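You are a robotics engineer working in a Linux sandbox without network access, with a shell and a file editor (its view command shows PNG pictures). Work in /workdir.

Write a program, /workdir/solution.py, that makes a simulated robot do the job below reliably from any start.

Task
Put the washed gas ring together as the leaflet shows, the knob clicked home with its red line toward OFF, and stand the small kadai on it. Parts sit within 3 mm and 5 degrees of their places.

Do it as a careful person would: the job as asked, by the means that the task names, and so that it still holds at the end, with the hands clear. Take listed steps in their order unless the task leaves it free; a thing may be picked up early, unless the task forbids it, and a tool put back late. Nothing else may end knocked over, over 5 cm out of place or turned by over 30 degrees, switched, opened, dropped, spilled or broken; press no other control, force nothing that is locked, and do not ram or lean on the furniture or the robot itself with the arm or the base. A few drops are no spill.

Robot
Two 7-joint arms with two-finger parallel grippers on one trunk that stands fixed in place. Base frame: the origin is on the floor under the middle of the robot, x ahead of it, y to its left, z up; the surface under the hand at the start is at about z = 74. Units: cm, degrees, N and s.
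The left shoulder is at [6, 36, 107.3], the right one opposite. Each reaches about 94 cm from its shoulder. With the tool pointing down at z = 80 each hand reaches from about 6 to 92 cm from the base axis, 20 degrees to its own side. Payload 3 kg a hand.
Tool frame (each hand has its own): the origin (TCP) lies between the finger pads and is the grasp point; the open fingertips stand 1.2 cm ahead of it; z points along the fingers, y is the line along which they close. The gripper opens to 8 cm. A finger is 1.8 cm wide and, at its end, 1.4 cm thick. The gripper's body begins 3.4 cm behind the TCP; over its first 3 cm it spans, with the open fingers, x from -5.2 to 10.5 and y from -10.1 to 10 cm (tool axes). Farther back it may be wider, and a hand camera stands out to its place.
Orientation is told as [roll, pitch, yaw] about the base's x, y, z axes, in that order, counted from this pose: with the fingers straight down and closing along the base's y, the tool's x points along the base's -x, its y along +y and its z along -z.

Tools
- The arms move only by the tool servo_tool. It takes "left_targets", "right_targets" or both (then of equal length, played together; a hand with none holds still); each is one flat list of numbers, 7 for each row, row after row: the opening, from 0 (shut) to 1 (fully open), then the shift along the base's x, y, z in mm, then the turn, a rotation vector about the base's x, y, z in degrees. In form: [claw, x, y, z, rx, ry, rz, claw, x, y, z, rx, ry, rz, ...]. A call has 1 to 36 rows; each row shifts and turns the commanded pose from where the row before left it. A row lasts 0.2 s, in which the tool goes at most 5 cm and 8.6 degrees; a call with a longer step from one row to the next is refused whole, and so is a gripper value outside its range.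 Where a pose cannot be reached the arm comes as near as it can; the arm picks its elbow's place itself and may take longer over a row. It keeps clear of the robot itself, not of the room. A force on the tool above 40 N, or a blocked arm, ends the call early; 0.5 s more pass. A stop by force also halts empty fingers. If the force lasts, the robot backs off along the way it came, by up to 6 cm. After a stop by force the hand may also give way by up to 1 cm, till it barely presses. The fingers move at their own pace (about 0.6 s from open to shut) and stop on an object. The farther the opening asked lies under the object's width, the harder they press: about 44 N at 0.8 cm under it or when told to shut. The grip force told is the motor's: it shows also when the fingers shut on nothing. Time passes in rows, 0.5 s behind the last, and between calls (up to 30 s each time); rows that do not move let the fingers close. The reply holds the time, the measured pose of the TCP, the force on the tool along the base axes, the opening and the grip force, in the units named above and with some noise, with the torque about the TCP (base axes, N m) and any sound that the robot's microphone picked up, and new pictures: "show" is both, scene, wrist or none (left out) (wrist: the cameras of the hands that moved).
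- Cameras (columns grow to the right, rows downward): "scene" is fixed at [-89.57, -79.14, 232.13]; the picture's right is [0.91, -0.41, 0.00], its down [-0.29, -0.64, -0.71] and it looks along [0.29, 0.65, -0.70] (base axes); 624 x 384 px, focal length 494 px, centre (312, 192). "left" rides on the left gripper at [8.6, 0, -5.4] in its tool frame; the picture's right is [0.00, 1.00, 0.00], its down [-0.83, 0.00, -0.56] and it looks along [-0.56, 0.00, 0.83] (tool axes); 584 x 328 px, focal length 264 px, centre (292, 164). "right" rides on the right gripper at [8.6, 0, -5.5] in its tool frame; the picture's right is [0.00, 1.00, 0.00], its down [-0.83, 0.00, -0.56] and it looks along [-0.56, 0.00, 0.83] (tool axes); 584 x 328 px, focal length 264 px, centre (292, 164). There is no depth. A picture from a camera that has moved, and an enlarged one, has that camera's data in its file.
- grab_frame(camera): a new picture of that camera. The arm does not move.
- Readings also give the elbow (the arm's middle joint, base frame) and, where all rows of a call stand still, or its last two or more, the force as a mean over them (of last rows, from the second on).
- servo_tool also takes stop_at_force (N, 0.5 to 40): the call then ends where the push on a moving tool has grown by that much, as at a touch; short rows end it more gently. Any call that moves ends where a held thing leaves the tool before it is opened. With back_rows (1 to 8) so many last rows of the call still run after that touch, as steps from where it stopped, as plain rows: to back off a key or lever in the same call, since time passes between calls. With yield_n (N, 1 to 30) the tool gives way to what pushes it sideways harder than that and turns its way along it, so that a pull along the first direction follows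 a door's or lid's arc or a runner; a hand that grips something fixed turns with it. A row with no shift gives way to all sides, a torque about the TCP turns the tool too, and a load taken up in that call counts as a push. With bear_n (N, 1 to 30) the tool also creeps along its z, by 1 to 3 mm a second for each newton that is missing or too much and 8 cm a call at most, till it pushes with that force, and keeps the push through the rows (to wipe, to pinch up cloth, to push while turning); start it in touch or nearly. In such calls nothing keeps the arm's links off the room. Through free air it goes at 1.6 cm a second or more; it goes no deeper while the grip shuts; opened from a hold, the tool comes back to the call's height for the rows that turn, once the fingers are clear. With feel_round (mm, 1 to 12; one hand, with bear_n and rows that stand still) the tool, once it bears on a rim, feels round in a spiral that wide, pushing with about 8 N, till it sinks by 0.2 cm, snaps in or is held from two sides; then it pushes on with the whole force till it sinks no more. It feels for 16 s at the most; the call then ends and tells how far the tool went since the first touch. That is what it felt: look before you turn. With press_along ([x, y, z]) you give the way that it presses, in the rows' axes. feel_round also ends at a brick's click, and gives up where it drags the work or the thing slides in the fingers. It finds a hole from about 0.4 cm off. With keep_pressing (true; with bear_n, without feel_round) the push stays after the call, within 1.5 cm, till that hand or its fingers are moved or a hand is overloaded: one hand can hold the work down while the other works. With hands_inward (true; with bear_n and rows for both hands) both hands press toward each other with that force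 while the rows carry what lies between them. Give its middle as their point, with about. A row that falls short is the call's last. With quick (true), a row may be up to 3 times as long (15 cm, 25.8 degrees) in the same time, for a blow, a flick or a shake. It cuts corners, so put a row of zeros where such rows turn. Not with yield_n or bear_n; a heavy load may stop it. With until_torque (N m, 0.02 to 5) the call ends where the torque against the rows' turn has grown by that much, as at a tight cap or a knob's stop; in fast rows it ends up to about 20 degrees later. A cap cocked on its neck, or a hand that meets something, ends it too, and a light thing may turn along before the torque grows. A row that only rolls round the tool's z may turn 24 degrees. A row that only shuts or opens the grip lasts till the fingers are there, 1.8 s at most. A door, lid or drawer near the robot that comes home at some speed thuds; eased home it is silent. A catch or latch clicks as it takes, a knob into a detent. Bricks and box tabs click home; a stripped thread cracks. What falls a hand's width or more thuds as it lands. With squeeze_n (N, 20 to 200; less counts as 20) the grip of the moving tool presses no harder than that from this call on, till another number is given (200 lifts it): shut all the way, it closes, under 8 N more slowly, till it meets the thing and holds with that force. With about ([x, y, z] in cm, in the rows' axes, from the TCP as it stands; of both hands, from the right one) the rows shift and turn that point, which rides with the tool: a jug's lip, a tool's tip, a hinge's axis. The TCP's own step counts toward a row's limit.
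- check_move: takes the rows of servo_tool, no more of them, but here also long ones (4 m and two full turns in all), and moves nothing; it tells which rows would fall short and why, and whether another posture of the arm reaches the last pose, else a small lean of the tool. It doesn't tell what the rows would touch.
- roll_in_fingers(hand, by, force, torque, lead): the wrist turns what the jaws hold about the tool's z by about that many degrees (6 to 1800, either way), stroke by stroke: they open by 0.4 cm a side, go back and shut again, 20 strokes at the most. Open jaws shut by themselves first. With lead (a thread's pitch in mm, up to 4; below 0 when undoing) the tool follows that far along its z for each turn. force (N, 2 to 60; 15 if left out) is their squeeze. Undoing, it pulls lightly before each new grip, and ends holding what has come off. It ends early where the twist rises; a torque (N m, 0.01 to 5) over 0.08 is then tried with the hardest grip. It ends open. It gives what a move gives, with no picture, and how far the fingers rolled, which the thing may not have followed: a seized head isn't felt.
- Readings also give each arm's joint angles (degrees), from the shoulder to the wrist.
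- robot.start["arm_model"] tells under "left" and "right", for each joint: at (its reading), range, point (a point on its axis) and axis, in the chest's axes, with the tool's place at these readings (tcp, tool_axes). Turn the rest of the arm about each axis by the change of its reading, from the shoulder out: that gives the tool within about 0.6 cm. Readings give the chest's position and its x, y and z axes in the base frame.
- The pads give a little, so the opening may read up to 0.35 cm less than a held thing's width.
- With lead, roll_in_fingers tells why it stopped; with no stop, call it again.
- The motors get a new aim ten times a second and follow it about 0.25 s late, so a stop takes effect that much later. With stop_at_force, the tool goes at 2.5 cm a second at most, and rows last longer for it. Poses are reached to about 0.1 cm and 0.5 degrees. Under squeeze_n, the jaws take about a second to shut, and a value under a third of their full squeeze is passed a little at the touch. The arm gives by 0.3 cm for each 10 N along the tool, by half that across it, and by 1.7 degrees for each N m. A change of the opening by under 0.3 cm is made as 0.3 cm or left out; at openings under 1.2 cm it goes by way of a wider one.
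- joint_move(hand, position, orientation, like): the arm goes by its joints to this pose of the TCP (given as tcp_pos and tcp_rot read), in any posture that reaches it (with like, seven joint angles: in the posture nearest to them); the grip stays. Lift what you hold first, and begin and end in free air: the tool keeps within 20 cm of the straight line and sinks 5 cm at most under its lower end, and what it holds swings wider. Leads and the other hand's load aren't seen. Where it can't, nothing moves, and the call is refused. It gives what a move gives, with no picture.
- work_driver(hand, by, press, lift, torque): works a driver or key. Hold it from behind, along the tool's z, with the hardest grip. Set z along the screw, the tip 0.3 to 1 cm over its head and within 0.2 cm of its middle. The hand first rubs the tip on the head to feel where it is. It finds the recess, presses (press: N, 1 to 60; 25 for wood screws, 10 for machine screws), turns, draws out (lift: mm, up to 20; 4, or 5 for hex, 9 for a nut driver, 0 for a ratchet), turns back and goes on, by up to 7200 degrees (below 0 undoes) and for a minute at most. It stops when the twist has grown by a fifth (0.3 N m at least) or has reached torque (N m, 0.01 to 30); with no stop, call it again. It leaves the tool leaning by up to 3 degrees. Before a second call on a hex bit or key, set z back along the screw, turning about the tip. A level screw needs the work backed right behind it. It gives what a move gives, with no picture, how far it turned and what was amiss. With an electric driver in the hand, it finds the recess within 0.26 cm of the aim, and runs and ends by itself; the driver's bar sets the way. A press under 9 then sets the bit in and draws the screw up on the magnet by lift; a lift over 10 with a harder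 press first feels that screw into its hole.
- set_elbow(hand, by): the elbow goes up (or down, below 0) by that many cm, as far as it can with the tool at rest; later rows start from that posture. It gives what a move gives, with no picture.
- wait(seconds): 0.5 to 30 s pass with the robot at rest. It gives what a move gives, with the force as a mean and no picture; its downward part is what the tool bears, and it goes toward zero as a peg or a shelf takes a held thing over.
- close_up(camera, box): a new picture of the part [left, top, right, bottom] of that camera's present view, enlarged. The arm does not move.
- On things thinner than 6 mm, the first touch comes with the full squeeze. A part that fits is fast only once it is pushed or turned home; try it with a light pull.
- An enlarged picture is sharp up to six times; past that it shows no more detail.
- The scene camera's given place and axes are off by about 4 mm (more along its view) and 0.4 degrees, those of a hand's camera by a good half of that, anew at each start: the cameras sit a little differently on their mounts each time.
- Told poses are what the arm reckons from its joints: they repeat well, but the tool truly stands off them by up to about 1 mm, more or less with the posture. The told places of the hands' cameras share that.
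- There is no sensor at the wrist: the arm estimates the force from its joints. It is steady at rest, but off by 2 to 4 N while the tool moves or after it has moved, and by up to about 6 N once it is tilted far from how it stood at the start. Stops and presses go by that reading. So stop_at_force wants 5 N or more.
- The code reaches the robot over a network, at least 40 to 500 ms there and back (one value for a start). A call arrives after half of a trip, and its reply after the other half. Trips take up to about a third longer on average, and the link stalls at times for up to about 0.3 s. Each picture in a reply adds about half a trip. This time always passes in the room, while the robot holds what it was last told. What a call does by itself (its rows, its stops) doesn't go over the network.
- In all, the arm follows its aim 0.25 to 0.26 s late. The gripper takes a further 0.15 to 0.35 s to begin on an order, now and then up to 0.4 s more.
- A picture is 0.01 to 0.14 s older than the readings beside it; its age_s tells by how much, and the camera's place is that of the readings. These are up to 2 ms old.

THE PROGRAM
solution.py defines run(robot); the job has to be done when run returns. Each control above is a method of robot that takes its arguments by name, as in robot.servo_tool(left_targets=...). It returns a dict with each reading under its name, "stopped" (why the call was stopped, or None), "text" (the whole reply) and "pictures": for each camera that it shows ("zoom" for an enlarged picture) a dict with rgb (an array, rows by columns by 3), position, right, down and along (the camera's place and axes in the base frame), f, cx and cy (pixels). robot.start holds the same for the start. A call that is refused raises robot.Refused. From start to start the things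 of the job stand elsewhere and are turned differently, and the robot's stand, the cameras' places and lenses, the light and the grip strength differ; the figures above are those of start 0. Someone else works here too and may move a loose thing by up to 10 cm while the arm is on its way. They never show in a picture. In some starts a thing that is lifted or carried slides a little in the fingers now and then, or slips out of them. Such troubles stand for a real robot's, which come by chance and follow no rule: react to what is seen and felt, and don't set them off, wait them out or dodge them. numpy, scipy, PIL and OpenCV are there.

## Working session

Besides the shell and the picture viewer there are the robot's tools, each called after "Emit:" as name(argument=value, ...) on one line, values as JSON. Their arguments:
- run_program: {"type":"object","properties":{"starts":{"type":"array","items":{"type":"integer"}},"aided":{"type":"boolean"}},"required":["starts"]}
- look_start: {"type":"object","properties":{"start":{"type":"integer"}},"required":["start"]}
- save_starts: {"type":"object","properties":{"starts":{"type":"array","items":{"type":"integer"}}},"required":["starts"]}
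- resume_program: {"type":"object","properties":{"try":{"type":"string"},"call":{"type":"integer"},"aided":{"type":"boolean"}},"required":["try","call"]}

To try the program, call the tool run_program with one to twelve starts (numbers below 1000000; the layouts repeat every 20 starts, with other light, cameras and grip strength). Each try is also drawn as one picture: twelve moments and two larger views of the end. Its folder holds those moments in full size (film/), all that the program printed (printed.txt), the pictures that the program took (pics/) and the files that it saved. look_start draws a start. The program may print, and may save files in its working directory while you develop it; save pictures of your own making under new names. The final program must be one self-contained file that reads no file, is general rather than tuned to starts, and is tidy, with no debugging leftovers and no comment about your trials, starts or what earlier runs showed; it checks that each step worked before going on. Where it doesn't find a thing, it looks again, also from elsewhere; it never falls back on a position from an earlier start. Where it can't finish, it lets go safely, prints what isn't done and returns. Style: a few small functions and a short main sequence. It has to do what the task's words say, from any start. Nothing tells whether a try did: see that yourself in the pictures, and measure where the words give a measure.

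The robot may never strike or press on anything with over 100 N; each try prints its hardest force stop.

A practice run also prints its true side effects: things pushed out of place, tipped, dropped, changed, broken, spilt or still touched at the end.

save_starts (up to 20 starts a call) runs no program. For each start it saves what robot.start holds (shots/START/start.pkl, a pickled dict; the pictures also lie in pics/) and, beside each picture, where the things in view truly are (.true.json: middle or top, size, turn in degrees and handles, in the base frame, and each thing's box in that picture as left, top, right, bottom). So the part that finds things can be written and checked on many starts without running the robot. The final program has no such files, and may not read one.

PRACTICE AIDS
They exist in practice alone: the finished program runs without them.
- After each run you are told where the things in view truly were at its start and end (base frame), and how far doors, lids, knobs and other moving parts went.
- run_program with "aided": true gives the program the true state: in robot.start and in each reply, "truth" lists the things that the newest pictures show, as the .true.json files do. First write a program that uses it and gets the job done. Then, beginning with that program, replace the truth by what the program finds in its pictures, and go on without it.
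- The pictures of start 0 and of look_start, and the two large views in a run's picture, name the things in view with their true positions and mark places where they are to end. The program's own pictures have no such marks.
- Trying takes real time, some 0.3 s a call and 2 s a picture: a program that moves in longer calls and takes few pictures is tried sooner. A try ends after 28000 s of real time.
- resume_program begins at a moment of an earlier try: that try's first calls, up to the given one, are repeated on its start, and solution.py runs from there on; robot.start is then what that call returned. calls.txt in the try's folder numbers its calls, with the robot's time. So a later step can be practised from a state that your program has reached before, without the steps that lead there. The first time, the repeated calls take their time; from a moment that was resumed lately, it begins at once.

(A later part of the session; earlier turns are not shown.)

```bash
cd /workdir; cat src/f_job.py
```

```text
# ---------------------------------------------------------------- choosing a grip

def gaps(place, opening, points):
    """How far the nearer of the points lie from the way of a hand that comes down to this place."""
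    points = apply(inv(place), points)
    points = points[(points[:, 2] > -3) & (norm(points[:, :2], axis=1) < 14)]
    return np.min([np.maximum(side_gap(solid, points), solid[6] - points[:, 2])
                   for solid in np.array(BODY + fingers(opening))], axis=0)


def strain(hand, place, opening, obstacles):
    """How awkward it is for the hand to work at this place."""
    tight = 1.2 - gaps(place, opening, obstacles).min(initial=1.2)
    near, far = max(0, ARM_FOLD - norm(hand.wrist(place)[:2])), max(0, hand.stretch(place) - ARM_REACH + 12)
    twist = hand.twist(place)
    turned = (twist / 110) ** 6 + ((twist - 45 * hand.side) / 150) ** 2 + (tilt_of(place) / 25) ** 2
    return 15 * tight ** 3 + 10 * near + 0.05 * far ** 2 + turned


def ways_to_take(hand, table, step):
    """The easiest grips, each with its effort; where room is short they are shallower or lean aside."""
    place, obstacles, grips = table.places[step.part], table.obstacles(step.part), []
    obstacles = obstacles[norm(obstacles - place[:3, 3], axis=1) < 16 + step.part.radius]
    floor = grid(span(14, 1), span(14, 1)) + place[:3, 3]
    floor[:, 2] = table.level(floor) - 0.9
    for grip, shallower, lean in product(step.grips, np.linspace(0, step.leeway, 3), span(30, 15)):
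        grip = grip @ pose(z=shallower - 1.2, pitch=lean) @ pose(z=1.2)
        pick = place @ grip
        if tilt_of(pick) > 55:
            continue
        in_the_way = sum((gaps(pick, width, points) < 0).sum() for width, points in (
            (step.opening, obstacles), (step.width, obstacles), (step.opening, floor + (0, 0, 0.8)),
            (step.width + 0.5, apply(raised(place, 0.2), step.part.points))))
        effort = strain(hand, pick, step.opening, np.vstack([obstacles, floor])) + 40 * shallower + abs(lean) / 3
        effort += 100 * in_the_way ** 0.3 + norm(hand.figures(pick) - hand.figures(hand.pose)) ** 0.5 / 10
        grips.append((effort, grip))
    return sorted(grips, key=itemgetter(0))[:40]


def ways_to_carry(hand, table, step):
    """The easiest ways for this hand to take the part to its seat: effort, hand, grip and seat."""
    place, obstacles = table.places[step.part], table.obstacles(step.part)
    seats = [table.places[table.stove] @ step.seat @ pose(yaw=turn) for turn in range(0, 360, step.part.period or 30)]
    for effort, grip in ways_to_take(hand, table, step):
        turns = [abs(hand.figures(seat @ grip)[5] - hand.figures(place @ grip)[5]) for seat in seats]
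        yield from sorted(((effort + turn / 100 + strain(hand, seat @ grip, step.opening, obstacles), hand, grip, seat)
                           for seat, turn in zip(seats, turns)), key=itemgetter(0))[:2]


def choose_grip(hands, table, step):
    """The hand, its pose on the part, and the part's pose on its seat; the other hand is parked."""
    ways = [way for hand in hands for way in ways_to_carry(hand, table, step)]
    for _, hand, grip, seat in sorted(ways, key=itemgetter(0)):
        other_than(hand, hands).park()
        pick, put = table.places[step.part] @ grip, seat @ grip
        if hand.can_reach([pick @ pose(z=step.hover), pick, raised(pick, 12), put @ pose(*step.peek), put]):
            return hand, grip, seat
    raise Setback(f"no hand reaches both the {step.part.name} and its place")


# ---------------------------------------------------------------- fitting one part

def approach(hands, table, step):
    """Brings a hand over the part, following it if it is moved; gives the hand, its grip and the seat."""
    for _ in range(6):
        hand, grip, seat = choose_grip(hands, table, step)
        hand.opening, before = step.opening, table.places[step.part]
        hand.travel(before @ grip @ pose(z=step.hover), table.top() + 4)
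        change = inv(before) @ table.find_again(hand, hand.look(), step.part)
        if norm(change[:3, 3]) < 0.5 and abs(yaw_of(change)) < 5 and tilt_of(change) < 5:
            return hand, grip, seat
    raise Setback(f"the {step.part.name} is not seen steadily")


def grasp(hand, step, way_back):
    """Shuts the fingers on the part; way_back is the hand's pose for putting it down again."""
    hand.open_to(0)
    if abs(hand.width - step.width) > 0.3:
        raise Setback(f"the fingers did not close on the {step.part.name}")
    hand.way_back = way_back


def reach_in(hand, table, target, pace):
    """Feels its way to the target; a touch short of it is noted as an obstacle."""
    if not hand.feel(target, pace, short=0.4):
        tips = [ring(0.4, -1, 0, side * (hand.opening / 2 + 0.7))[:, 0] for side in (-1, 1)]
        table.bumps.append(apply(hand.pose, np.vstack(tips)))
        raise Setback("something is in the way of the hand")


def pick_up(hand, table, step, grip):
    """Takes the part; gives its pose in the hand."""
    place = table.places[step.part]
    reach_in(hand, table, place @ grip @ pose(z=3.5), 0.5)
    if not table.refine(hand, hand.look(), step.part) or distance(table.places[step.part], place) > 0.4:
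        raise Setback(f"the {step.part.name} has been moved")
    place[:3, 3] = table.places[step.part][:3, 3]       # its turn was seen better from farther back
    reach_in(hand, table, place @ grip, 0.25)
    grasp(hand, step, hand.pose)
    if tilt_of(place) < 3 and place[2, 3] < TABLE_Z + 1:
        table.vacated.append(upright(place))
    hand.move(raised(hand.pose, 2), pace=0.5)
    held = table.find_in_hand(hand, hand.look(), step.part, inv(grip))
    hand.move(hand.pose @ pose(z=3))
    return held


def line_up(hand, table, step, seat, held):
    """Brings the part over its seat by sight; gives the hand's pose for seating it, and its pose in the hand."""
    for _ in range(3):
        hanging = hand.pose[2, 3] - step.part.lowest(hand.pose @ held)
        hand.travel(seat @ inv(held) @ pose(*step.peek), table.top(step.part) + 2 + hanging)
        picture = hand.look()
        held = table.find_in_hand(hand, picture, step.part, held)
        seat, expected = table.find_seat(hand, picture, step, seat), seat
        if distance(seat, expected) < 1:
            break
    hand.move(raised(seat @ inv(held), 3.2))
    held = table.find_in_hand(hand, hand.look(), step.part, held)
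    return seat @ inv(held), held


def press_home(hand, limit):
    """Pushes down by little steps till there is a click; says whether there was one."""
    at_rest = hand.force[2]
    for _ in range(20):
        clicked = hand.play([[0, 0, 0, -1.2, 0, 0, 0]]).get("heard")
        if clicked or hand.force[2] - at_rest > limit:
            break
    hand.move(raised(hand.pose, max(0, hand.force[2] - at_rest) / STIFFNESS))
    return bool(clicked)


def set_down(hand, step, target):
    """Lowers the part onto its seat; says whether it went home."""
    if step.press:
        return all(hand.feel(raised(target, z), 0.2, short=0.4) for z in (2, 1, 0.3)) and press_home(hand, step.press)
    return all(hand.feel(raised(target, z), 0.2, short=0.35) for z in (2, 1, -0.05))


def is_seated(hand, table, step):
    place = table.find_again(hand, hand.look(), step.part)
    error = inv(table.seat(step, place)) @ place
    centred = norm(error[:2, 3]) < (0.5 if step.press else 0.22)      # what has clicked sits on its spindle
    return centred and -0.4 < error[2, 3] < 0.28 and tilt_of(error) < 3.5 and abs(yaw_of(error)) < 4.5


def fit_part(hands, table, step):
    """One try at taking the part to its seat; says whether it sits right."""
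    hand, grip, seat = approach(hands, table, step)
    held = pick_up(hand, table, step, grip)
    for _ in range(3):
        target, held = line_up(hand, table, step, seat, held)
        if set_down(hand, step, target):
            break
        hand.move(raised(hand.pose, 3))
    else:
        raise Setback(f"the {step.part.name} does not go onto its seat")
    table.places[step.part] = upright(hand.pose @ held)
    hand.let_go(step.opening, step.hover)
    return is_seated(hand, table, step)


def free_hands(hands, table, step):
    """Puts down what a hand still holds, where it came from or else right below, and takes the hands clear."""
    for hand in sorted(hands, key=lambda hand: hand.way_back is not None):
        if hand.way_back is not None:
            with suppress(Setback):
                hand.travel(raised(hand.way_back, 3), hand.way_back[2, 3] + table.top(step.part) - TABLE_Z + 2)
        if hand.way_back is not None:
            hand.feel(raised(hand.pose, hand.way_back[2, 3] - hand.pose[2, 3]), 0.2)
        if hand.pose[2, 3] < 102:
            with suppress(Setback):
                hand.let_go(max(step.opening, hand.width + 1), 8)
            hand.park()


# ---------------------------------------------------------------- righting a part that has fallen over

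def free_place(hand, table, step, grip):
    """The easiest pose for the hand to stand the part where one stood before."""
    if not table.vacated:
        raise Setback(f"there is no free place for the {step.part.name}")
    obstacles = table.obstacles(step.part)
    return min((place @ pose(yaw=yaw) @ grip for place in table.vacated for yaw in range(0, 360, 15)),
               key=lambda place: strain(hand, place, step.opening, obstacles))


def hand_over(giver, taker, table, step, held):
    """Passes the part from one hand to the other, face to face, which turns it over."""
    giver.travel(pose(48, 0, 100, roll=-90 * giver.side) @ pose(yaw=45), 100)
    held = table.find_in_hand(giver, giver.look(), step.part, held)
    grip = pose(z=step.grips[0][2, 3])
    target = giver.pose @ held @ grip @ pose(yaw=yaw_of(inv(held)) + 90)
    taker.opening = step.opening
    for back in (14, 3):
        taker.move(target @ pose(z=back))
    if not taker.feel(target, 0.25, short=0.4):
        raise Setback("the hands did not meet")
    grasp(taker, step, free_place(taker, table, step, grip))
    giver.let_go(giver.width + 1.5, 10)
    giver.park()


def set_upright(hands, table, step):
    """Stands a part that lies upside down or on its edge on its foot."""
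    part, place = step.part, table.places[step.part]
    upside_down = tilt_of(place) > 130
    turn = pose(roll=180) @ pose(z=0.95) if upside_down else pose(pitch=60)
    grips = [pose(z=part.waist, yaw=yaw) @ turn for yaw in range(0, 360, 10)]
    taking = Step(part, inv(table.places[table.stove]) @ place, grips, 2 * part.radius - 0.1, 2 * part.radius + 1.4)
    hand, grip, _ = approach(hands, table, taking)
    held = pick_up(hand, table, taking, grip)
    if upside_down:
        giver, hand = hand, other_than(hand, hands)
        hand_over(giver, hand, table, step, held)
    else:
        hand.way_back = free_place(hand, table, taking, pose(z=2, pitch=50))
    table.places[part] = min(table.vacated, key=lambda place: distance(place, hand.way_back))
    free_hands(hands, table, step)


# ---------------------------------------------------------------- the job

def do_step(hands, table, step):
    """Fits one part, looking for it anew after each setback; says whether it sits right."""
    for _ in range(10):
        try:
            if not table.first_pictures:
                table.survey(hands)
            if step.part not in table.places:
                free_hands(hands, table, step)
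                track_down(hands, table, step.part)
            if step.part not in table.places or table.stove not in table.places:
                return False
            if tilt_of(table.places[step.part]) > 50:
                set_upright(hands, table, step)
            if fit_part(hands, table, step):
                table.mark_fitted(step)
                return True
        except (Setback, hands[0].robot.Refused) as setback:
            print(setback)
            table.places.pop(step.part, None)
    return False


def run(robot):
    hands, table, to_do = [Hand(robot, "left"), Hand(robot, "right")], Table(), list(STEPS)
    while to_do and do_step(hands, table, to_do[0]):
        to_do.pop(0)
    try:
        if to_do:
            print("Not done:", ", ".join(step.part.name for step in to_do))
            free_hands(hands, table, to_do[0])
        for hand in hands:
            hand.park()
    except (Setback, robot.Refused) as setback:
        print(setback)
```

```bash
cd /workdir; cat src/e_table.py src/d_hands.py
```

```text
# ---------------------------------------------------------------- what is where

STILL_THERE, LIKELY, SEEN, CERTAIN = 0.27, 0.31, 0.35, 0.45     # scores that a sighting needs
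VIEWPOINTS = [{"left": (53, 42), "right": (53, -14)}, {"left": (68, 30), "right": (66, -8)},
              {"left": (40, 20), "right": (42, -34)}, {"left": (58, 60), "right": (64, -34)}]
SEARCH_ORDER = [POT_REST, DRIP_TRAY, KADAI, FLAME_RING, KNOB, BASE, TOP]
LEVEL = (0.5, 0.5, 0.01, 0.02, 0.02, 0.5)
SHIFTED = (0.5, 0.5, 0.01, 0.02, 0.02, 0.02)
FREE = (0.3, 0.3, 0.3, 1, 1, 2)
HELD = (0.2, 0.04, 0.2, 0.3, 1, 0.3)
TUMBLED = (0.3, 0.3, 0.3, 3, 3, 2)
SPREAD = {LEVEL: (0.6, 0.6, 0, 0, 0, 0.3), FREE: (0.8, 0.8, 0.3, 3, 3, 4), HELD: (0.7, 0.1, 0.8, 0.6, 10, 0.5),
          TUMBLED: (0.3, 0.3, 0.3, 10, 10, 4)}


class Table:
    """The places of the stove and the loose parts, as last seen."""

    def __init__(self):
        self.stove, self.places, self.trays = copy(STOVE), {}, []
        self.first_pictures = []
        self.burners = []       # the sightings of the stove's burner, as long as they agree
        self.vacated = []       # free, flat places from which parts were taken
        self.bumps = []         # points at which the fingers met something

    def seat(self, step, like):
        """The pose of the part on its seat, turned as nearly like this place as the leaflet allows."""
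        seat = self.places[self.stove] @ step.seat
        turn = yaw_of(like) - yaw_of(seat)
        return upright(seat @ pose(yaw=turn - wrap(turn, step.part.period) if step.part.period else turn))

    def mark_fitted(self, step):
        self.bumps = []
        self.stove.attach(step.part, inv(self.places[self.stove]) @ self.seat(step, self.places.pop(step.part)))

    def others(self, shape):
        """The bodies of all but the shape."""
        return [body for other, place in self.places.items() if other is not shape for body in other.bodies_at(place)]

    def obstacles(self, shape):
        """Points on the edges of all but the shape."""
        things = [apply(place, other.points) for other, place in self.places.items() if other is not shape]
        rims = [apply(place, rectangle(x - inset, y - inset, TRAY_RIM)[:, 0])
                for place, x, y in self.trays for inset in (0, 0.6)]
        return np.vstack(things + rims + self.bumps)

    def top(self, but=None):
        """The height of the highest thing."""
        return self.obstacles(but)[:, 2].max()

    def level(self, points):
        """The height of what a thing would stand on at these points."""
        level = np.full(len(points), TABLE_Z)
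        for place, x, y in self.trays:
            level[(abs(apply(inv(place), points)[:, :2]) < (x, y)).all(1)] = TABLE_Z + TRAY_FLOOR
        if self.stove in self.places:
            level[side_gap(np.array(CASE), apply(inv(self.places[self.stove]), points)) < 0] = PLATE_Z
        return level

    def standing_places(self, picture, shape, middle, reach):
        """Places in view, round the middle, where the shape could stand on the table, the stove or its seat."""
        steps = span(reach, min(1.6 * picture.pixel_size(pose(*middle, TABLE_Z)), 0.3))
        points = grid(steps, steps) + (*middle, 0)
        points[:, 2] = PLATE_Z if shape is self.stove else self.level(points)
        for seat in [self.seat(step, pose()) for step in STEPS if step.part is shape and self.stove in self.places]:
            points[norm(points[:, :2] - seat[:2, 3], axis=1) < 0.7 * shape.radius, 2] = seat[2, 3]
        leaflet = max((place[0, 3] + max(x, y) + 2 for place, x, y in self.trays), default=np.inf)
        return shifted(pose(), points[picture.shows(points) & (points[:, 0] < leaflet)])

    def taken(self, shape, place):
        """Whether the middle of another thing is there."""
        middles = [apply(where, (*BURNER, 0) if other is self.stove else (0, 0, 0))
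                   for other, where in self.places.items() if other is not shape]
        return any(norm(middle[:2] - place[:2, 3]) < 3 for middle in middles)

    def search(self, picture, shape, middle, reach):
        """The best sighting of the shape standing within reach of the middle."""
        places = self.standing_places(picture, shape, middle, reach)
        guesses = likely_places(picture, shape, shape.circles, places) if len(places) else []
        guesses = [best_turn(picture, shape, guess) for _, guess in guesses if not self.taken(shape, guess)]
        return best_of(measure([picture], shape, guess, self.others(shape), LEVEL, least=0.45) for guess in guesses)

    def note(self, pictures, shapes):
        """Notes the places of those shapes that the pictures show standing."""
        for shape in shapes:
            sightings = [self.search(picture, shape, picture.eye[:2], 50) for picture in pictures]
            sightings = [(score - distance(place, picture.camera) / 250, place)     # a nearer camera sees better
                         for (score, place), picture in zip(sightings, pictures) if score > SEEN]
            if sightings:
                self.places[shape] = best_of(sightings)[1]

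    def survey(self, hands):
        """Looks for the trays, the stove and the parts from above, from further places as long as one is missing."""
        shapes = [self.stove, *SEARCH_ORDER]
        for pictures in overviews(hands):
            self.first_pictures += pictures
            if len(self.trays) < 2:
                self.trays = find_trays(self.first_pictures)
            self.note(pictures, [shape for shape in shapes if shape not in self.places])
            if len(self.places) == len(shapes):
                break

    def sharpen(self, hand, picture, shape, guess, slack, pivot=None):
        """Measures the shape once more, in an enlarged picture."""
        enlarged = [hand.close_up(picture, apply(guess, edges[:, 0]))
                    for _, edges in views_of([picture], shape, guess, self.others(shape))]
        views = views_of(enlarged, shape, guess, self.others(shape))
        place = fit(views, guess, slack, pivot)
        self.places[shape] = fit(views, upright(place), LEVEL) if slack is FREE and tilt_of(place) < 2.5 else place
        return self.places[shape]

    def refine(self, hand, picture, shape, slack=FREE):
        """Measures the shape anew where it was; says whether it is there."""
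        before, others = self.places[shape], self.others(shape)
        sightings = [measure([picture], shape, before, others, slack, spread) for spread in (None, SPREAD[slack])]
        score, place = max(sightings, key=lambda sighting: sighting[0] - 0.15 * distance(sighting[1], before))
        if shape.period and shape is not self.stove and tilt_of(place) < 50:
            turned = measure([picture], shape, best_turn(picture, shape, place), others, slack, SPREAD[slack])
            score, place = best_of([(score, place), turned])
        if score > STILL_THERE:
            self.sharpen(hand, picture, shape, place, slack)
        return score > STILL_THERE

    def find_again(self, hand, picture, shape, slack=FREE):
        """Measures the shape anew where it was, or else near there."""
        if not self.refine(hand, picture, shape, slack):
            score, place = self.search(picture, shape, self.places[shape][:2, 3], 12)
            if score < SEEN:
                raise Setback(f"the {shape.name} is not where it was")
            self.sharpen(hand, picture, shape, place, slack)
        return self.places[shape]

    def find_seat(self, hand, picture, step, like):
        """Measures the stove anew; gives the part's pose on its seat."""
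        stove = self.find_again(hand, picture, self.stove, LEVEL)
        edges = picture.visible(STOVE.sharp, self.stove, stove, self.others(self.stove))
        burner = stove @ pose(*BURNER)
        self.burners = [earlier for earlier in self.burners if distance(earlier, burner) < 0.8] + [burner]
        if step.press and len(edges) > 10:      # for a close fit only the stove's own edges are true enough
            self.places[self.stove] = fit([(hand.close_up(picture, apply(stove, edges[:, 0])), edges)], stove, SHIFTED)
        elif step.part.radius > 8:              # nothing guides these, and the burner showed best while it was bare
            self.places[self.stove] = upright(np.mean(self.burners[:3], axis=0)) @ inv(pose(*BURNER))
        return self.seat(step, like)

    def find_in_hand(self, hand, picture, shape, held):
        """The pose of the part in the hand, which may have slid from where it was held."""
        guess, others = hand.pose @ held, self.others(shape)
        score, place = best_of(measure([picture], shape, guess, others, HELD, spread, hand.pose, coloured=False)
                               for spread in (None, SPREAD[HELD]))
        if score < STILL_THERE:
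            raise Setback(f"the {shape.name} is not seen in the hand")
        now = inv(self.sharpen(hand, picture, shape, place, HELD, hand.pose)) @ hand.pose
        if shape is KADAI:      # its handles may be out of view, but the fingers stay on the same spot of its wall
            now = pose(yaw=bearing_of(inv(held)[:2, 3]) - bearing_of(now[:2, 3])) @ now
        return inv(now)


def overviews(hands):
    """Pictures from high above, from one pair of viewpoints after another."""
    for viewpoints in VIEWPOINTS:
        for hand in hands:
            if hand.pose[2, 3] < 102:
                hand.park()
        for hand in hands:
            hand.opening = 8
            hand.travel(pose(*viewpoints[hand.name], 113.5, pitch=25), 110)
        yield [hand.look() for hand in hands]


def find_trays(pictures):
    """The drying trays: the pose of each, half its length and half its width."""
    xs, ys = np.arange(10, 100, 0.25), np.arange(-70, 95, 0.25)
    points = grid(xs, ys, [TABLE_Z + TRAY_RIM]).reshape(len(ys), len(xs), 3)
    mask = np.max([cv2.remap(tray_colour(picture.rgb), np.float32(picture.pixels(points)), None, cv2.INTER_LINEAR)
                   for picture in pictures], axis=0) > 0.6
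    mask = cv2.morphologyEx(np.uint8(mask), cv2.MORPH_OPEN, np.ones((3, 3)))
    boxes = [cv2.minAreaRect(np.float32(points[contour[:, 0, 1], contour[:, 0, 0], :2]))
             for contour in cv2.findContours(mask, cv2.RETR_EXTERNAL, cv2.CHAIN_APPROX_SIMPLE)[0]]
    return [(pose(*middle, TABLE_Z, yaw=angle), size[0] / 2, size[1] / 2)
            for middle, size, angle in boxes if min(size) > 15]


# ---------------------------------------------------------------- the hands
# A hand's frame has its origin at the TCP, z toward the wrist and the camera on the side of -x.

CAMERA_MOUNT = pose(-8.55, 0, 5.44, pitch=-34.2) @ pose(roll=180, yaw=90)
FINGER_EDGES = np.vstack([line(ends[:3], ends[3:], 14) for ends in [
    (-0.857, 1.405, -1.037, -0.85, 1.424, 0.333), (-0.833, 0.944, -0.995, -0.84, 0.943, 0.322),
    (-0.862, 0.8, 0.477, 0.648, 0.798, 0.483), (0.814, 0.654, 0.493, 0.783, -0.064, 0.488),
    (0.896, 0.004, 0.51, 0.913, 0.001, -0.263), (-0.747, 0.827, -1.158, -0.719, 0.016, -1.161),
    (-0.85, 1.541, 0.446, -0.94, 2.107, 1.425), (0.941, 0.808, 0.481, 0.981, 1.054, 0.908)]])
BODY = [block(-2.2, 2.2, -10.3, 10.3, 3.4, 11), block(-11.2, -2, -1.9, 1.9, 4.9, 10), block(2, 5.4, -1.9, 1.9, 4.6, 9)]
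SHOULDER, WRIST, STIFFNESS = (6, 36, 107.3), 20.7, 33
ARM_FOLD, ARM_REACH = 26, 70        # how near to the shoulder and how far from it the wrist gets


def fingers(width):
    return [block(-1, 1, side * (width / 2 + inner), side * (width / 2 + outer), bottom, top) for side in (-1, 1)
            for inner, outer, bottom, top in ((0, 1.5, -1.2, 0.5), (0.7, 2.7, 0.5, 3.5))]


class Setback(Exception):
    """Something did not go as meant; the step may be tried again."""


class Hand:
    def __init__(self, robot, name):
        self.robot, self.name = robot, name
        self.side = 1 if name == "left" else -1
        self.shoulder = np.multiply(SHOULDER, (1, self.side, 1))
        self.read(robot.start)
        self.opening, self.mount = 8, CAMERA_MOUNT
        self.way_back = None        # while it holds a part: its pose for putting that down
        self.calibrate(robot.start["pictures"][name])

    def read(self, reply):
        self.pose = pose(*reply[self.name + "_tcp_pos"], *reply[self.name + "_tcp_rot"])
        self.force = np.array(reply[self.name + "_force"])
        self.width = reply[self.name + "_grip_width"]
        return reply

    def calibrate(self, data):
        """Finds where the camera truly sits from how it sees the fingers."""
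        edges = FINGER_EDGES + [0, self.width / 2, 0]
        edges = np.vstack([edges, edges * [1, -1, 1]])
        picture, shifts = Picture(data, self.mount), grid(span(0.8, 0.05), span(0.8, 0.05), span(1, 0.1))
        places = shifted(pose(), shifts @ self.mount[:3, :3].T)
        guess = places[picture.agreement(edges, places).argmax()]
        self.mount = inv(fit([(picture, edges)], guess, (0.3, 0.3, 0.3, 0.05, 0.05, 0.5), self.mount)) @ self.mount

    def bearing(self, place):
        """The yaw at which the wrist is in the middle of its range there."""
        return bearing_of(place[:2, 3] - self.shoulder[:2]) - 45 * self.side

    def twist(self, place):
        return wrap(yaw_of(place) - self.bearing(place))

    def wrist(self, place):
        """Where the wrist is then, from the shoulder."""
        return apply(place, (0, 0, WRIST)) - self.shoulder

    def stretch(self, place):
        x, y, z = self.wrist(place)
        return np.hypot(np.hypot(x, y) - 8.8, z)

    def figures(self, place):
        roll, pitch, _ = Rotation.from_matrix(place[:3, :3]).as_euler("xyz", degrees=True)
        return np.r_[place[:3, 3], roll, pitch, self.bearing(place) + self.twist(place)]

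    def rows(self, start, end, shares):
        """Rows through these shares of the way, turning as the wrist's range allows."""
        start, end = self.figures(start), self.figures(end)
        way = [pose(*(start + share * (end - start))) for share in shares]
        return [[self.opening / 8, *10 * (b[:3, 3] - a[:3, 3]),
                 *Rotation.from_matrix(b[:3, :3] @ a[:3, :3].T).as_rotvec(degrees=True)] for a, b in zip(way, way[1:])]

    def targets(self, rows):
        return {self.name + "_targets": np.ravel(rows).tolist()}

    def can_reach(self, places):
        rows = [row for a, b in zip([self.pose, *places], places) for row in self.rows(a, b, np.linspace(0, 1, 4))]
        return "every row is in reach" in self.robot.check_move(**self.targets(rows))["text"]

    def play(self, rows, **options):
        for first in range(0, len(rows), 36):
            reply = self.read(self.robot.servo_tool(**self.targets(rows[first:first + 36]), **options))
            if self.way_back is not None and (self.width < 0.15 or "left the tool" in (reply["stopped"] or "")):
                self.way_back = None
                raise Setback("the part has slipped out of the fingers")
            if reply["stopped"]:
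                break
        return reply

    def move(self, target, pace=3.0):
        """Goes smoothly through free air, at about pace cm a row."""
        change = self.figures(target) - self.figures(self.pose)
        time = np.linspace(0, 1, 3 + int(max(norm(change[:3]) / pace, abs(change[3:]).sum() / 5.4)))
        reply = self.play(self.rows(self.pose, target, [*(time * time * (3 - 2 * time)), 1]))
        if reply["stopped"] or distance(self.pose, target) > 1.5:
            raise Setback(f"the {self.name} hand did not arrive: {reply['stopped'] or 'out of reach'}")

    def travel(self, target, height):
        """Goes up to the height, over to the target and down to it; a short way it goes straight."""
        change = self.figures(target) - self.figures(self.pose)
        if norm(change[:2]) > 2 or abs(change[3:]).sum() > 15:
            if self.pose[2, 3] < height - 1:
                self.move(raised(self.pose, height - self.pose[2, 3]))
            if target[2, 3] < height - 1:
                self.move(raised(target, height - target[2, 3]))
        self.move(target)

    def feel(self, target, pace, short=0.0):
        """Goes slowly, stopping at a touch; says whether it got to within short of the target."""
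        for _ in range(3):
            count = 2 + int(distance(self.pose, target) / pace)
            stopped = self.play(self.rows(self.pose, target, np.linspace(0, 1, count)), stop_at_force=7)["stopped"]
            if not stopped or distance(self.pose, target) < short:
                break
        return distance(self.pose, target) < short

    def open_to(self, opening):
        self.opening = min(opening, 8)
        self.play([[self.opening / 8, 0, 0, 0, 0, 0, 0]] * 2)

    def let_go(self, opening, back):
        """Opens the fingers and draws them back along their length."""
        self.way_back = None
        self.open_to(opening)
        self.move(self.pose @ pose(z=3), pace=0.7)
        self.move(self.pose @ pose(z=back - 3))

    def look(self):
        data = self.robot.grab_frame(camera=self.name)["pictures"][self.name]
        return Picture(data, self.pose @ self.mount, [(fingers(self.width), self.pose)])

    def close_up(self, picture, points):
        """An enlarged picture of where these points show."""
        pixels, size = picture.pixels(points), np.array(picture.rgb.shape[1::-1])
        middle = (pixels.min(0) + pixels.max(0)) / 2
        half = size / 2 * np.clip(((np.ptp(pixels, axis=0) + 30) / size).max(), 0.3, 1)
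        middle = np.clip(middle, half, size - half)
        box = np.r_[middle - half, middle + half].round().astype(int).tolist()
        data = self.robot.close_up(camera=self.name, box=box)["pictures"]["zoom"]
        return Picture(data, picture.camera, picture.fingers)

    def park(self):
        """Goes up and aside; by the joints if the wrist has wound itself up."""
        place = pose(34, 56 * self.side, 110)
        try:
            if distance(self.pose, place) > 3:
                self.travel(place, 103)
        except Setback:
            self.read(self.robot.joint_move(hand=self.name, position=place[:3, 3].tolist(), orientation=[0, 0, 0],
                                            like=self.robot.start[self.name + "_joint angles"]))


def other_than(hand, hands):
    return hands[hands[0] is hand]
```

```bash
cd /workdir; cat src/b_things.py; cat dev/hooks.py; cat dev/acc.py
```

```text
# ---------------------------------------------------------------- the things

TABLE_Z, PLATE_Z = 74.0, 80.0
TRAY_FLOOR, TRAY_RIM = 0.4, 1.3                 # over the table
BURNER, SPINDLE = (12.59, 4.21), (0, -3.3)    # on the stove, from its red dot


def tint(rgb, weights, low, high):
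    """From 0 to 1, how strongly a colour leans the given way, whatever its brightness."""
    return np.clip((np.log(rgb + 12) @ np.float32(weights) - low) / (high - low), 0, 1)


def red(rgb):
    return tint(rgb, (1, -1.5, 0.5), 0.25, 0.5)


def brass(rgb):
    return tint(rgb, (-0.7, 1.7, -1), 0.15, 0.3)


def tray_colour(rgb):
    return tint(rgb, (-1, 0.5, 0.5), 0.06, 0.2)


def plain(rgb):
    return 1 - np.maximum(brass(rgb), tray_colour(rgb))


class Shape:
    """A thing in its own frame: origin in the middle of its foot, z up."""

    def __init__(self, name, solids, circles, details=(), outline=(), underside=None,
                 colour=plain, patch=None, share=0.5, period=0):
        self.name = name
        self.bodies = [(solids, pose())]                    # tubes and blocks, the widest first
        self.radius, self.waist = solids[0][5], np.mean(solids[0][6:])
        self.circles = circles                              # edges round the z axis
        self.sharp = np.array([*circles, *details])         # edges to measure by
        self.edges = np.array([*self.sharp, *outline])      # edges to know it by
        walls = [ring(solid[5], solid[7], *solid[:2]) for solid in solids if not solid[2]]
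        self.points = np.vstack([self.edges, *walls])[:, 0]             # points to keep clear of
        self.patch, self.colour, self.share = patch, colour, share      # points, a share of which have the colour
        self.period = period                                # the turn after which it looks the same; 0 if round
        self.underside = None if underside is None else Shape(
            name, solids, underside, colour=plain if colour is red else colour, patch=patch * (1, 1, 0))

    def face(self, place, eye):
        """The shape as it looks from there."""
        return self.underside if self.underside and apply(inv(place), eye)[2] < self.waist else self

    def lies(self, step):
        """Ways in which it may come to lie after a fall, as poses about the middle of its waist."""
        step, most = (step, 180) if self.underside else (step / 2.5, 40)
        return [pose(yaw=yaw) @ pose(roll=tilt) @ pose(z=-self.waist) for tilt in np.arange(0, most + 1, step)
                for yaw in np.linspace(0, 360, int(360 * np.sin(np.radians(tilt)) / step) or 1, endpoint=False)]

    def lowest(self, place):
        return min(place[2, 3], apply(place, self.points)[:, 2].min())

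    def bodies_at(self, place):
        return [(solids, place @ where) for solids, where in self.bodies]

    def attach(self, part, place):
        """From now on the part at this place counts as a piece of the shape."""
        self.bodies = self.bodies + part.bodies_at(place)
        self.points = np.vstack([self.points, apply(place, part.points)])
        if part is not DRIP_TRAY:       # it mirrors the things on it, which blurs its edges
            def joined(own, new):
                covered = hidden(own[:, 0], apply(place, (0, 0, 30)), *self.bodies[-1], 0)
                return np.vstack([own[~covered], apply(place, new)])

            self.sharp, self.edges = joined(self.sharp, part.sharp), joined(self.edges, part.edges)


def rings(*sizes, at=(0, 0)):
    return np.vstack([ring(radius, z, *at) for radius, z in sizes])


def loop(*corners, count=8):
    return np.vstack([line(a, b, count) for a, b in zip(corners, corners[1:])])


def rectangle(x, y, z):
    return copies(loop((x, -y, z), (x, y, z), (-x, y, z), count=36), 2)


def handle(side):
    """One edge of the tube that a handle of the kadai is bent from."""
    arms = [line((way * (2.37 + side), 9.2, 5.05), (way * (2.2 + side), 10.8, 5.62), 5) for way in (-1, 1)]
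    return np.vstack(arms + [line((-1.4, 11.4 + side, 5.8), (1.4, 11.4 + side, 5.8), 5)])


CASE = block(-3, 22.6, -7.4, 15.8, TABLE_Z - PLATE_Z, -0.3)
STOVE = Shape(
    "stove",
    [CASE, tube(0, 2.3, 0, 1.1, *BURNER), tube(0, 1.0, 1.2, 2.2, *BURNER), tube(0, 0.3, 0, 1.6, *SPINDLE)],
    rings((0.555, 0.03)),
    np.vstack([rings((2.3, 0), (2.08, 1.22), (0.646, 2.42), (0.646, 2.42), at=BURNER), rings((1.1, 0.29), at=SPINDLE)]),
    rectangle(12.8, 11.6, 0) + (9.85, 4.2, 0),
    colour=red, patch=ring(0.25, 0), period=360)
DRIP_TRAY = Shape(
    "drip tray",
    [tube(7.0, 7.55, 0.2, 0.95), tube(2.4, 7.0, 0, 0.2), tube(2.4, 2.9, 0.2, 1.05)],
    rings((7.56, 1.0), (2.38, 1.09), (3.1, 0.25)),
    patch=ring(5, 0.3)[::8])
BASE = Shape(
    "burner base",
    [tube(1.07, 2.7, 0.5, 1.6), tube(1.07, 1.85, 1.6, 2.1), tube(1.07, 2.2, 0.15, 0.5)],
    rings((1.058, 2.2), (1.695, 2.2), (1.85, 2.05), (1.85, 1.6), (2.695, 1.6), (2.695, 0.5)),
    underside=rings((2.24, 0), (1.19, 0), (1.07, 0.15), (2.695, 0.5), (2.695, 1.6)),
    patch=ring(2.1, 1.6)[::2])
FLAME_RING = Shape(
    "flame ring",
    [tube(1.92, 2.9, 0, 1.3)],
    rings((1.91, 1.3), (2.895, 1.3), (2.89, 0.02)),
    underside=rings((2.04, 0), (1.92, 0.15), (2.89, 0.02), (2.895, 1.3)),
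    colour=brass, patch=ring(2.4, 1.3)[::2])
TOP = Shape(
    "burner top",
    [tube(0, 2.95, 0.6, 1.2), tube(0, 1.7, 0.1, 0.6)],
    rings((2.9, 1.23), (2.94, 0.6)),
    underside=rings((1.85, 0.19), (1.67, 0), (2.94, 0.6), (2.9, 1.23)),
    patch=rings((1, 1.4), (2.4, 1.4))[::2])
POT_REST = Shape(
    "pot rest",
    [tube(7.75, 8.5, 0, 0.7), *[block(3.6 * way, 9.2 * way, -0.2, 0.2, 4.8, 6) for way in (-1, 1)],
     *[block(-0.2, 0.2, 3.6 * way, 9.2 * way, 4.8, 6) for way in (-1, 1)]],
    rings((7.74, 0.7), (8.49, 0.7)),
    copies(np.vstack([line((3.8, y, 5.98), (9, y, 5.98)) for y in (-0.185, 0.185)]), 4),
    patch=ring(8.15, 0.7)[::8], period=90)
KNOB = Shape(
    "knob",
    [tube(0, 1.9, 0, 0.48), tube(0, 1.48, 0.48, 2.2)],
    rings((1.89, 0), (1.89, 0.49), (1.53, 0.49), (1.39, 2.24)),
    np.vstack([line((0.1, y, 2.44), (1.25, y, 2.44), 12) for y in (-0.187, 0.187)]),
    underside=rings((0.46, 0), (1.89, 0), (1.89, 0.49), (1.39, 2.24)),
    colour=red, patch=copies(ring(0.8, 2.44)[:1], 24), share=0.06, period=360)
KADAI = Shape(
    "kadai",
    [tube(0, 8.6, 4, 5), tube(0, 8.1, 2.5, 4), tube(0, 7.2, 0.5, 2.5), block(-2.8, 2.8, -12, 12, 4.9, 5)],
    rings((8.47, 5.14), *[(8.665, 5.14)] * 3),       # the outer edge of its rim shows better and counts more
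    copies(np.vstack([handle(-0.22), handle(0.22)]), 2),
    patch=ring(4, 0.2)[::8], period=180)


class Step:
    """One picture of the leaflet."""

    def __init__(self, part, seat, grips, width, opening, leeway=0.6, hover=8, peek=(0, 0, 8), press=0):
        self.part = part
        self.seat = seat            # where it belongs, in the stove's frame
        self.grips = grips          # poses of the hand in the part's frame
        self.width = width          # what the fingers close on
        self.opening = opening      # how wide they come down
        self.leeway = leeway        # how much less deep they may go
        self.hover = hover          # from how far back the hand sees the whole part
        self.peek = peek            # shift of the hand from where it sees the seat past the part
        self.press = press          # the most that it may be pushed with, if it clicks home


def grips_round(z):
    return [pose(z=z, yaw=yaw) for yaw in range(0, 360, 10)]


PRONG_GRIPS = [pose(yaw=yaw) @ pose(-6.5, 0, 5.4) for yaw in range(0, 360, 90)]
FLAT_GRIPS = [pose(z=1.95, yaw=yaw) for yaw in np.arange(22.5, 360, 45)]
WALL_GRIPS = [pose(yaw=side + way * yaw) @ pose(0, 7.84, 3.5, roll=-19) @ pose(yaw=90 - 90 * way)
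              for side, way, yaw in product((90, 270), (1, -1), (-56.25, -33.75, -11.25, 11.25))]
STEPS = [
    Step(DRIP_TRAY, pose(*BURNER), grips_round(1.7), 5.55, 8, leeway=0.3, peek=(-5.5, 0, 5)),
    Step(BASE, pose(*BURNER, 1.2), grips_round(1.7), 5.3, 6.8),
    Step(FLAME_RING, pose(*BURNER, 2.8), grips_round(1.5), 5.75, 7.1, leeway=0.7),
    Step(TOP, pose(*BURNER, 3.5), grips_round(1.7), 5.8, 7.2, leeway=0.45),
    Step(POT_REST, pose(*BURNER, yaw=45), PRONG_GRIPS, 0.4, 2.8),
    Step(KNOB, pose(*SPINDLE, 0.3, yaw=90), FLAT_GRIPS, 2.7, 4.2, leeway=0.8, press=34),
    Step(KADAI, pose(*BURNER, 6), WALL_GRIPS, 0.3, 2.8, hover=15, peek=(4, 0, 6)),
]


# ================= dev hooks
import pickle, time as _time, traceback
from PIL import Image
_KEY={'single':STOVE,'drip':DRIP_TRAY,'base':BASE,'flame':FLAME_RING,'burner top':TOP,'pot rest':POT_REST,'ring knob':KNOB,'kadai':KADAI}
_S={'truth':{},'raw':{},'ex':[],'n':0,'t':0,'log':[],'calls':0}
def _truth(r):
    for t in r.get('truth') or []:
        for k,s in _KEY.items():
            if k in t['name']:
                _S['raw'][s.name]=dict(t,when=_S['t']); c=t['centre']; z=t['foot_top_z'][0]; y=t['yaw']+90
                _S['truth'][s.name]=({STOVE:pose(c[0],c[1],80,yaw=y)@pose(-9.8,-4.2),POT_REST:pose(c[0],c[1],z,yaw=y+45),KNOB:pose(c[0],c[1],z,yaw=y+90)}.get(s,pose(c[0],c[1],z,yaw=y)),t['tilt'])
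class _Robot:
    def __init__(s,r): s._r=r; s.start=r.start; s.Refused=r.Refused; _truth(r.start)
    def __getattr__(s,n):
        def f(**k):
            r=getattr(s._r,n)(**k); _truth(r); _S['t']=r.get('t',_S['t']); _S['calls']+=1
            if n=='servo_tool': _S['at']=r[('left' if 'left_targets' in k else 'right')+'_tcp_pos']
            if r.get('stopped') or r.get('heard'): _p('   !',n,(r.get('stopped') or '')[:90],r.get('heard'))
            if n=='check_move' and 'every row' not in r['text']: _p('   check',r['text'][:5],r['text'][r['text'].find('(')-1:][:110])
            return r
        return f
def _p(*a): print('%6.1f #%d'%(_S['t'],_S['calls']),*a)
def _f(T): return '[%.2f %.2f %.2f | %.1f %.1f %.1f]'%(*T[:3,3],*Rotation.from_matrix(T[:3,:3]).as_euler('xyz',degrees=True))
def _err(s,T):
    if s.name not in _S['truth']: return ''
    U,tilt=_S['truth'][s.name]
    return ' err %s yaw %.1f truetilt %s'%((T[:3,3]-U[:3,3]).round(2),wrap(yaw_of(T)-yaw_of(U),s.period) if s.period else 0,tilt)
def _wrap(owner,name,after):
    g=globals(); fn=getattr(owner,name) if owner else g[name]
    def w(*a,**k):
        r=fn(*a,**k); after(r,*a,**k); return r
    setattr(owner,name,w) if owner else g.__setitem__(name,w)
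def _draw(p,sets,tag):
    im=(255*(p.rgb/255)**.7).astype(np.uint8)
    for pts,col in sets:
        for u,v in p.pixels(pts):
            if abs(u)<5000 and abs(v)<5000: cv2.circle(im,(int(round(u)),int(round(v))),1,col,-1)
    _S['n']+=1; Image.fromarray(im).save('o%03d_%s.jpg'%(_S['n'],tag.replace(' ','_')),quality=88); return 'o%03d'%_S['n']
_wrap(None,'best_of',lambda r,x:_S.__setitem__('score',r[0]))
_wrap(None,'measure',lambda r,*a,**k:_S.__setitem__('score',r[0]))
_wrap(Hand,'close_up',lambda r,*a:_S.__setitem__('zoom',r))
def _sharp(r,table,hand,picture,shape,guess,slack,pivot=None):
    z=_S['zoom']; oth=table.others(shape); e=z.visible(shape.face(r,z.eye).sharp,shape,r,oth); oth=oth+z.fingers
    n=_draw(z,[(apply(r,e[:,0]),(255,0,255))],shape.name)
    _p('   see',hand.name[0],n,shape.name,'score %.2f vis %.2f'%(_S['score'],len(e)/len(shape.sharp)),_f(r),_err(shape,r))
_wrap(Table,'sharpen',_sharp)
_wrap(Table,'refine',lambda r,t,h,p,s,*a:r or _p('   NOT FOUND',s.name,'%.2f'%_S['score'],_draw(p,[(apply(t.places[s],s.edges[:,0]),(255,0,255))],'lost '+s.name)))
_wrap(Table,'find_in_hand',lambda r,t,h,p,s,held:(norm(r[:3,3]-held[:3,3])>.12 or norm(r[:3,:3]-held[:3,:3])>.04) and _p('   held',_f(r),'was',_f(held),'w',h.width))
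_wrap(Table,'survey',lambda r,t,hands:[_p('survey',s.name,_f(t.places[s])+_err(s,t.places[s]) if s in t.places else 'MISSING '+(_f(_S['truth'][s.name][0])+str(_S['truth'][s.name][1]) if s.name in _S['truth'] else '')) for s in [t.stove,*SEARCH_ORDER]])
_wrap(Table,'search',lambda r,t,p,s,m,reach:reach<20 and _p('      search',s.name,'%.2f'%r[0],r[1] is not None and _f(r[1])))
_wrap(None,'find_trays',lambda r,v:_p('trays',[(_f(a),round(x*2,1),round(y*2,1)) for a,x,y in r]))
_wrap(None,'choose_grip',lambda r,hands,t,step,*a:_p('grip',step.part.name,r[0].name,_f(t.places[step.part]@r[1]),'seat',_f(r[2]),'lean %.0f z %.2f'%(tilt_of(r[1]),r[1][2,3]),'clear %.1f'%gaps(t.places[step.part]@r[1],step.opening,t.obstacles(step.part)).min(initial=2)))
_wrap(Hand,'feel',lambda r,h,T,*a,**k:(not r or norm(h.pose[:3,3]-T[:3,3])>.15) and _p('   feel off',(h.pose[:3,3]-T[:3,3]).round(2),'F',h.force))
_wrap(Hand,'open_to',lambda r,h,o:o<8 and _p('   open',o,'w',h.width,'F',h.force))
_wrap(None,'is_seated',lambda r,h,t,step:_p('SEATED' if r else 'NOT SEATED',step.part.name,_f(inv(t.seat(step,t.places[step.part]))@t.places[step.part]),_true_err(step)))
def _true_err(step):
    if step.part.name not in _S['truth']: return ''
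    E=inv(_S['truth']['stove'][0]@step.seat)@_S['truth'][step.part.name][0]
    return 'TRUE %s yaw %.0f tilt %s'%(E[:3,3].round(2),wrap(yaw_of(E),step.part.period) if step.part.period else 0,_S['truth'][step.part.name][1])
def _pk(p): return dict(rgb=p.rgb.astype(np.uint8),f=p.f,cx=p.centre[0]+.5,cy=p.centre[1]+.5,camera=p.camera,fingers=p.fingers)
def _raw(s):
    t=_S['raw'].get(s.name); return 'true %s tilt %s age %.0f'%(t['centre'],t['tilt'],_S['t']-t['when']) if t else ''
_wrap(None,'likely_spots',lambda r,t,ps,part:(_p('spots',part.name,[x[:3,3].round(1).tolist() for x in r],_raw(part)),_S.__setitem__('table',t)))
def _ex(r,pictures,enlarged,t,part,spot):
    others=t.others(part)
    n=[_draw(z,[(apply(r[1],e[:,0]),(255,0,255))],'ex '+part.name) for z,e in views_of(enlarged,part,r[1],others)][:1] if r[1] is not None else ''
    _p('EXAMINE',part.name,n,'score %.2f'%r[0],r[1] is not None and (apply(r[1],(0,0,part.waist)).round(1),'tilt %.0f'%tilt_of(r[1])),_raw(part))
    t=_S['table']
    _S['ex'].append(dict(name=part.name,pictures=[_pk(p) for p in pictures],enlarged=[_pk(p) for p in enlarged],spot=spot,others=others,truth=_S['raw'].get(part.name),t=_S['t'],result=r,stove=(t.places[t.stove],t.stove.sharp,t.stove.points),trays=t.trays))
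    pickle.dump(_S['ex'],open('ex.pkl','wb'))
_wrap(None,'sight_lying',_ex)
_wrap(None,'hand_over',lambda r,g,t,tb,step,h:_p('HANDED OVER',step.part.name))
_wrap(None,'set_upright',lambda r,hs,t,step:_p('SET UPRIGHT',step.part.name,_raw(step.part)))
def _logged(name):
    fn=getattr(Table,name)
    def w(t,h,p,s,*a):
        e=dict(kind=name,name=s.name,args=a,places={k.name:v for k,v in t.places.items()},fitted=list(_S.setdefault('fitted',[])),hand=h.pose,side=h.name,picture=_pk(p),t=_S['t'],caller=traceback.extract_stack()[-3].name)
        _S['zoom']=None
        try:
            return fn(t,h,p,s,*a)
        finally:
            if SAVE and s.name in ('stove','pot rest','kadai'):
                _S['log'].append(dict(e,zoom=_S['zoom'] and _pk(_S['zoom']),truth=_S['truth'].get(s.name),result=t.places.get(s)))
    setattr(Table,name,w)
_logged('refine'); _logged('find_in_hand')
_wrap(Table,'mark_fitted',lambda r,t,step:_S.setdefault('fitted',[]).append((step.part.name,t.stove.bodies[-1][1])))
_play=Hand.play
def _pl(h,rows,**k):
    r=_play(h,rows,**k)
    if len(rows)==1 and r.get('heard'): _p('   row',h.pose[:3,3].round(2),h.force,h.width)
    return r
Hand.play=_pl
_sb=Setback.__init__
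def _sbi(s,*a): _sb(s,*a); _p('SETBACK',*a,_S.get('at'))
Setback.__init__=_sbi
_run=run
def run(robot):
    t0=_time.process_time()
    try: _run(_Robot(robot))
    except Exception: traceback.print_exc(file=__import__('sys').stdout)
    if SAVE: pickle.dump(_S['log'],open('log.pkl','wb'))
    _p('END cpu %.0f'%(_time.process_time()-t0)); print((' '*150+'\n')*14)
import sys,glob,re,numpy as np,collections
R=collections.defaultdict(list)
for r in sys.argv[1:]:
  for f in sorted(glob.glob(f'/workdir/runs/{r}_*/printed.txt')):
    for l in open(f):
        m=re.search(r'#\d+ SEATED ([a-z ]+) \[.*TRUE \[(.*?)\] yaw (\S+)',l)
        if m:
            e=np.array(m[2].split(),float); R[m[1]].append((np.hypot(*e[:2]),abs(float(m[3])),f.split('/')[-2]))
for n,v in R.items():
    print(n,len(v),'rms %.2f'%np.sqrt(np.mean([x[0]**2 for x in v])),'worst',[(round(float(a),2),c) for a,b,c in sorted(v)[-3:]],'yaw',[(b,c) for a,b,c in sorted(v,key=lambda x:x[1])[-3:] if b>1])
```

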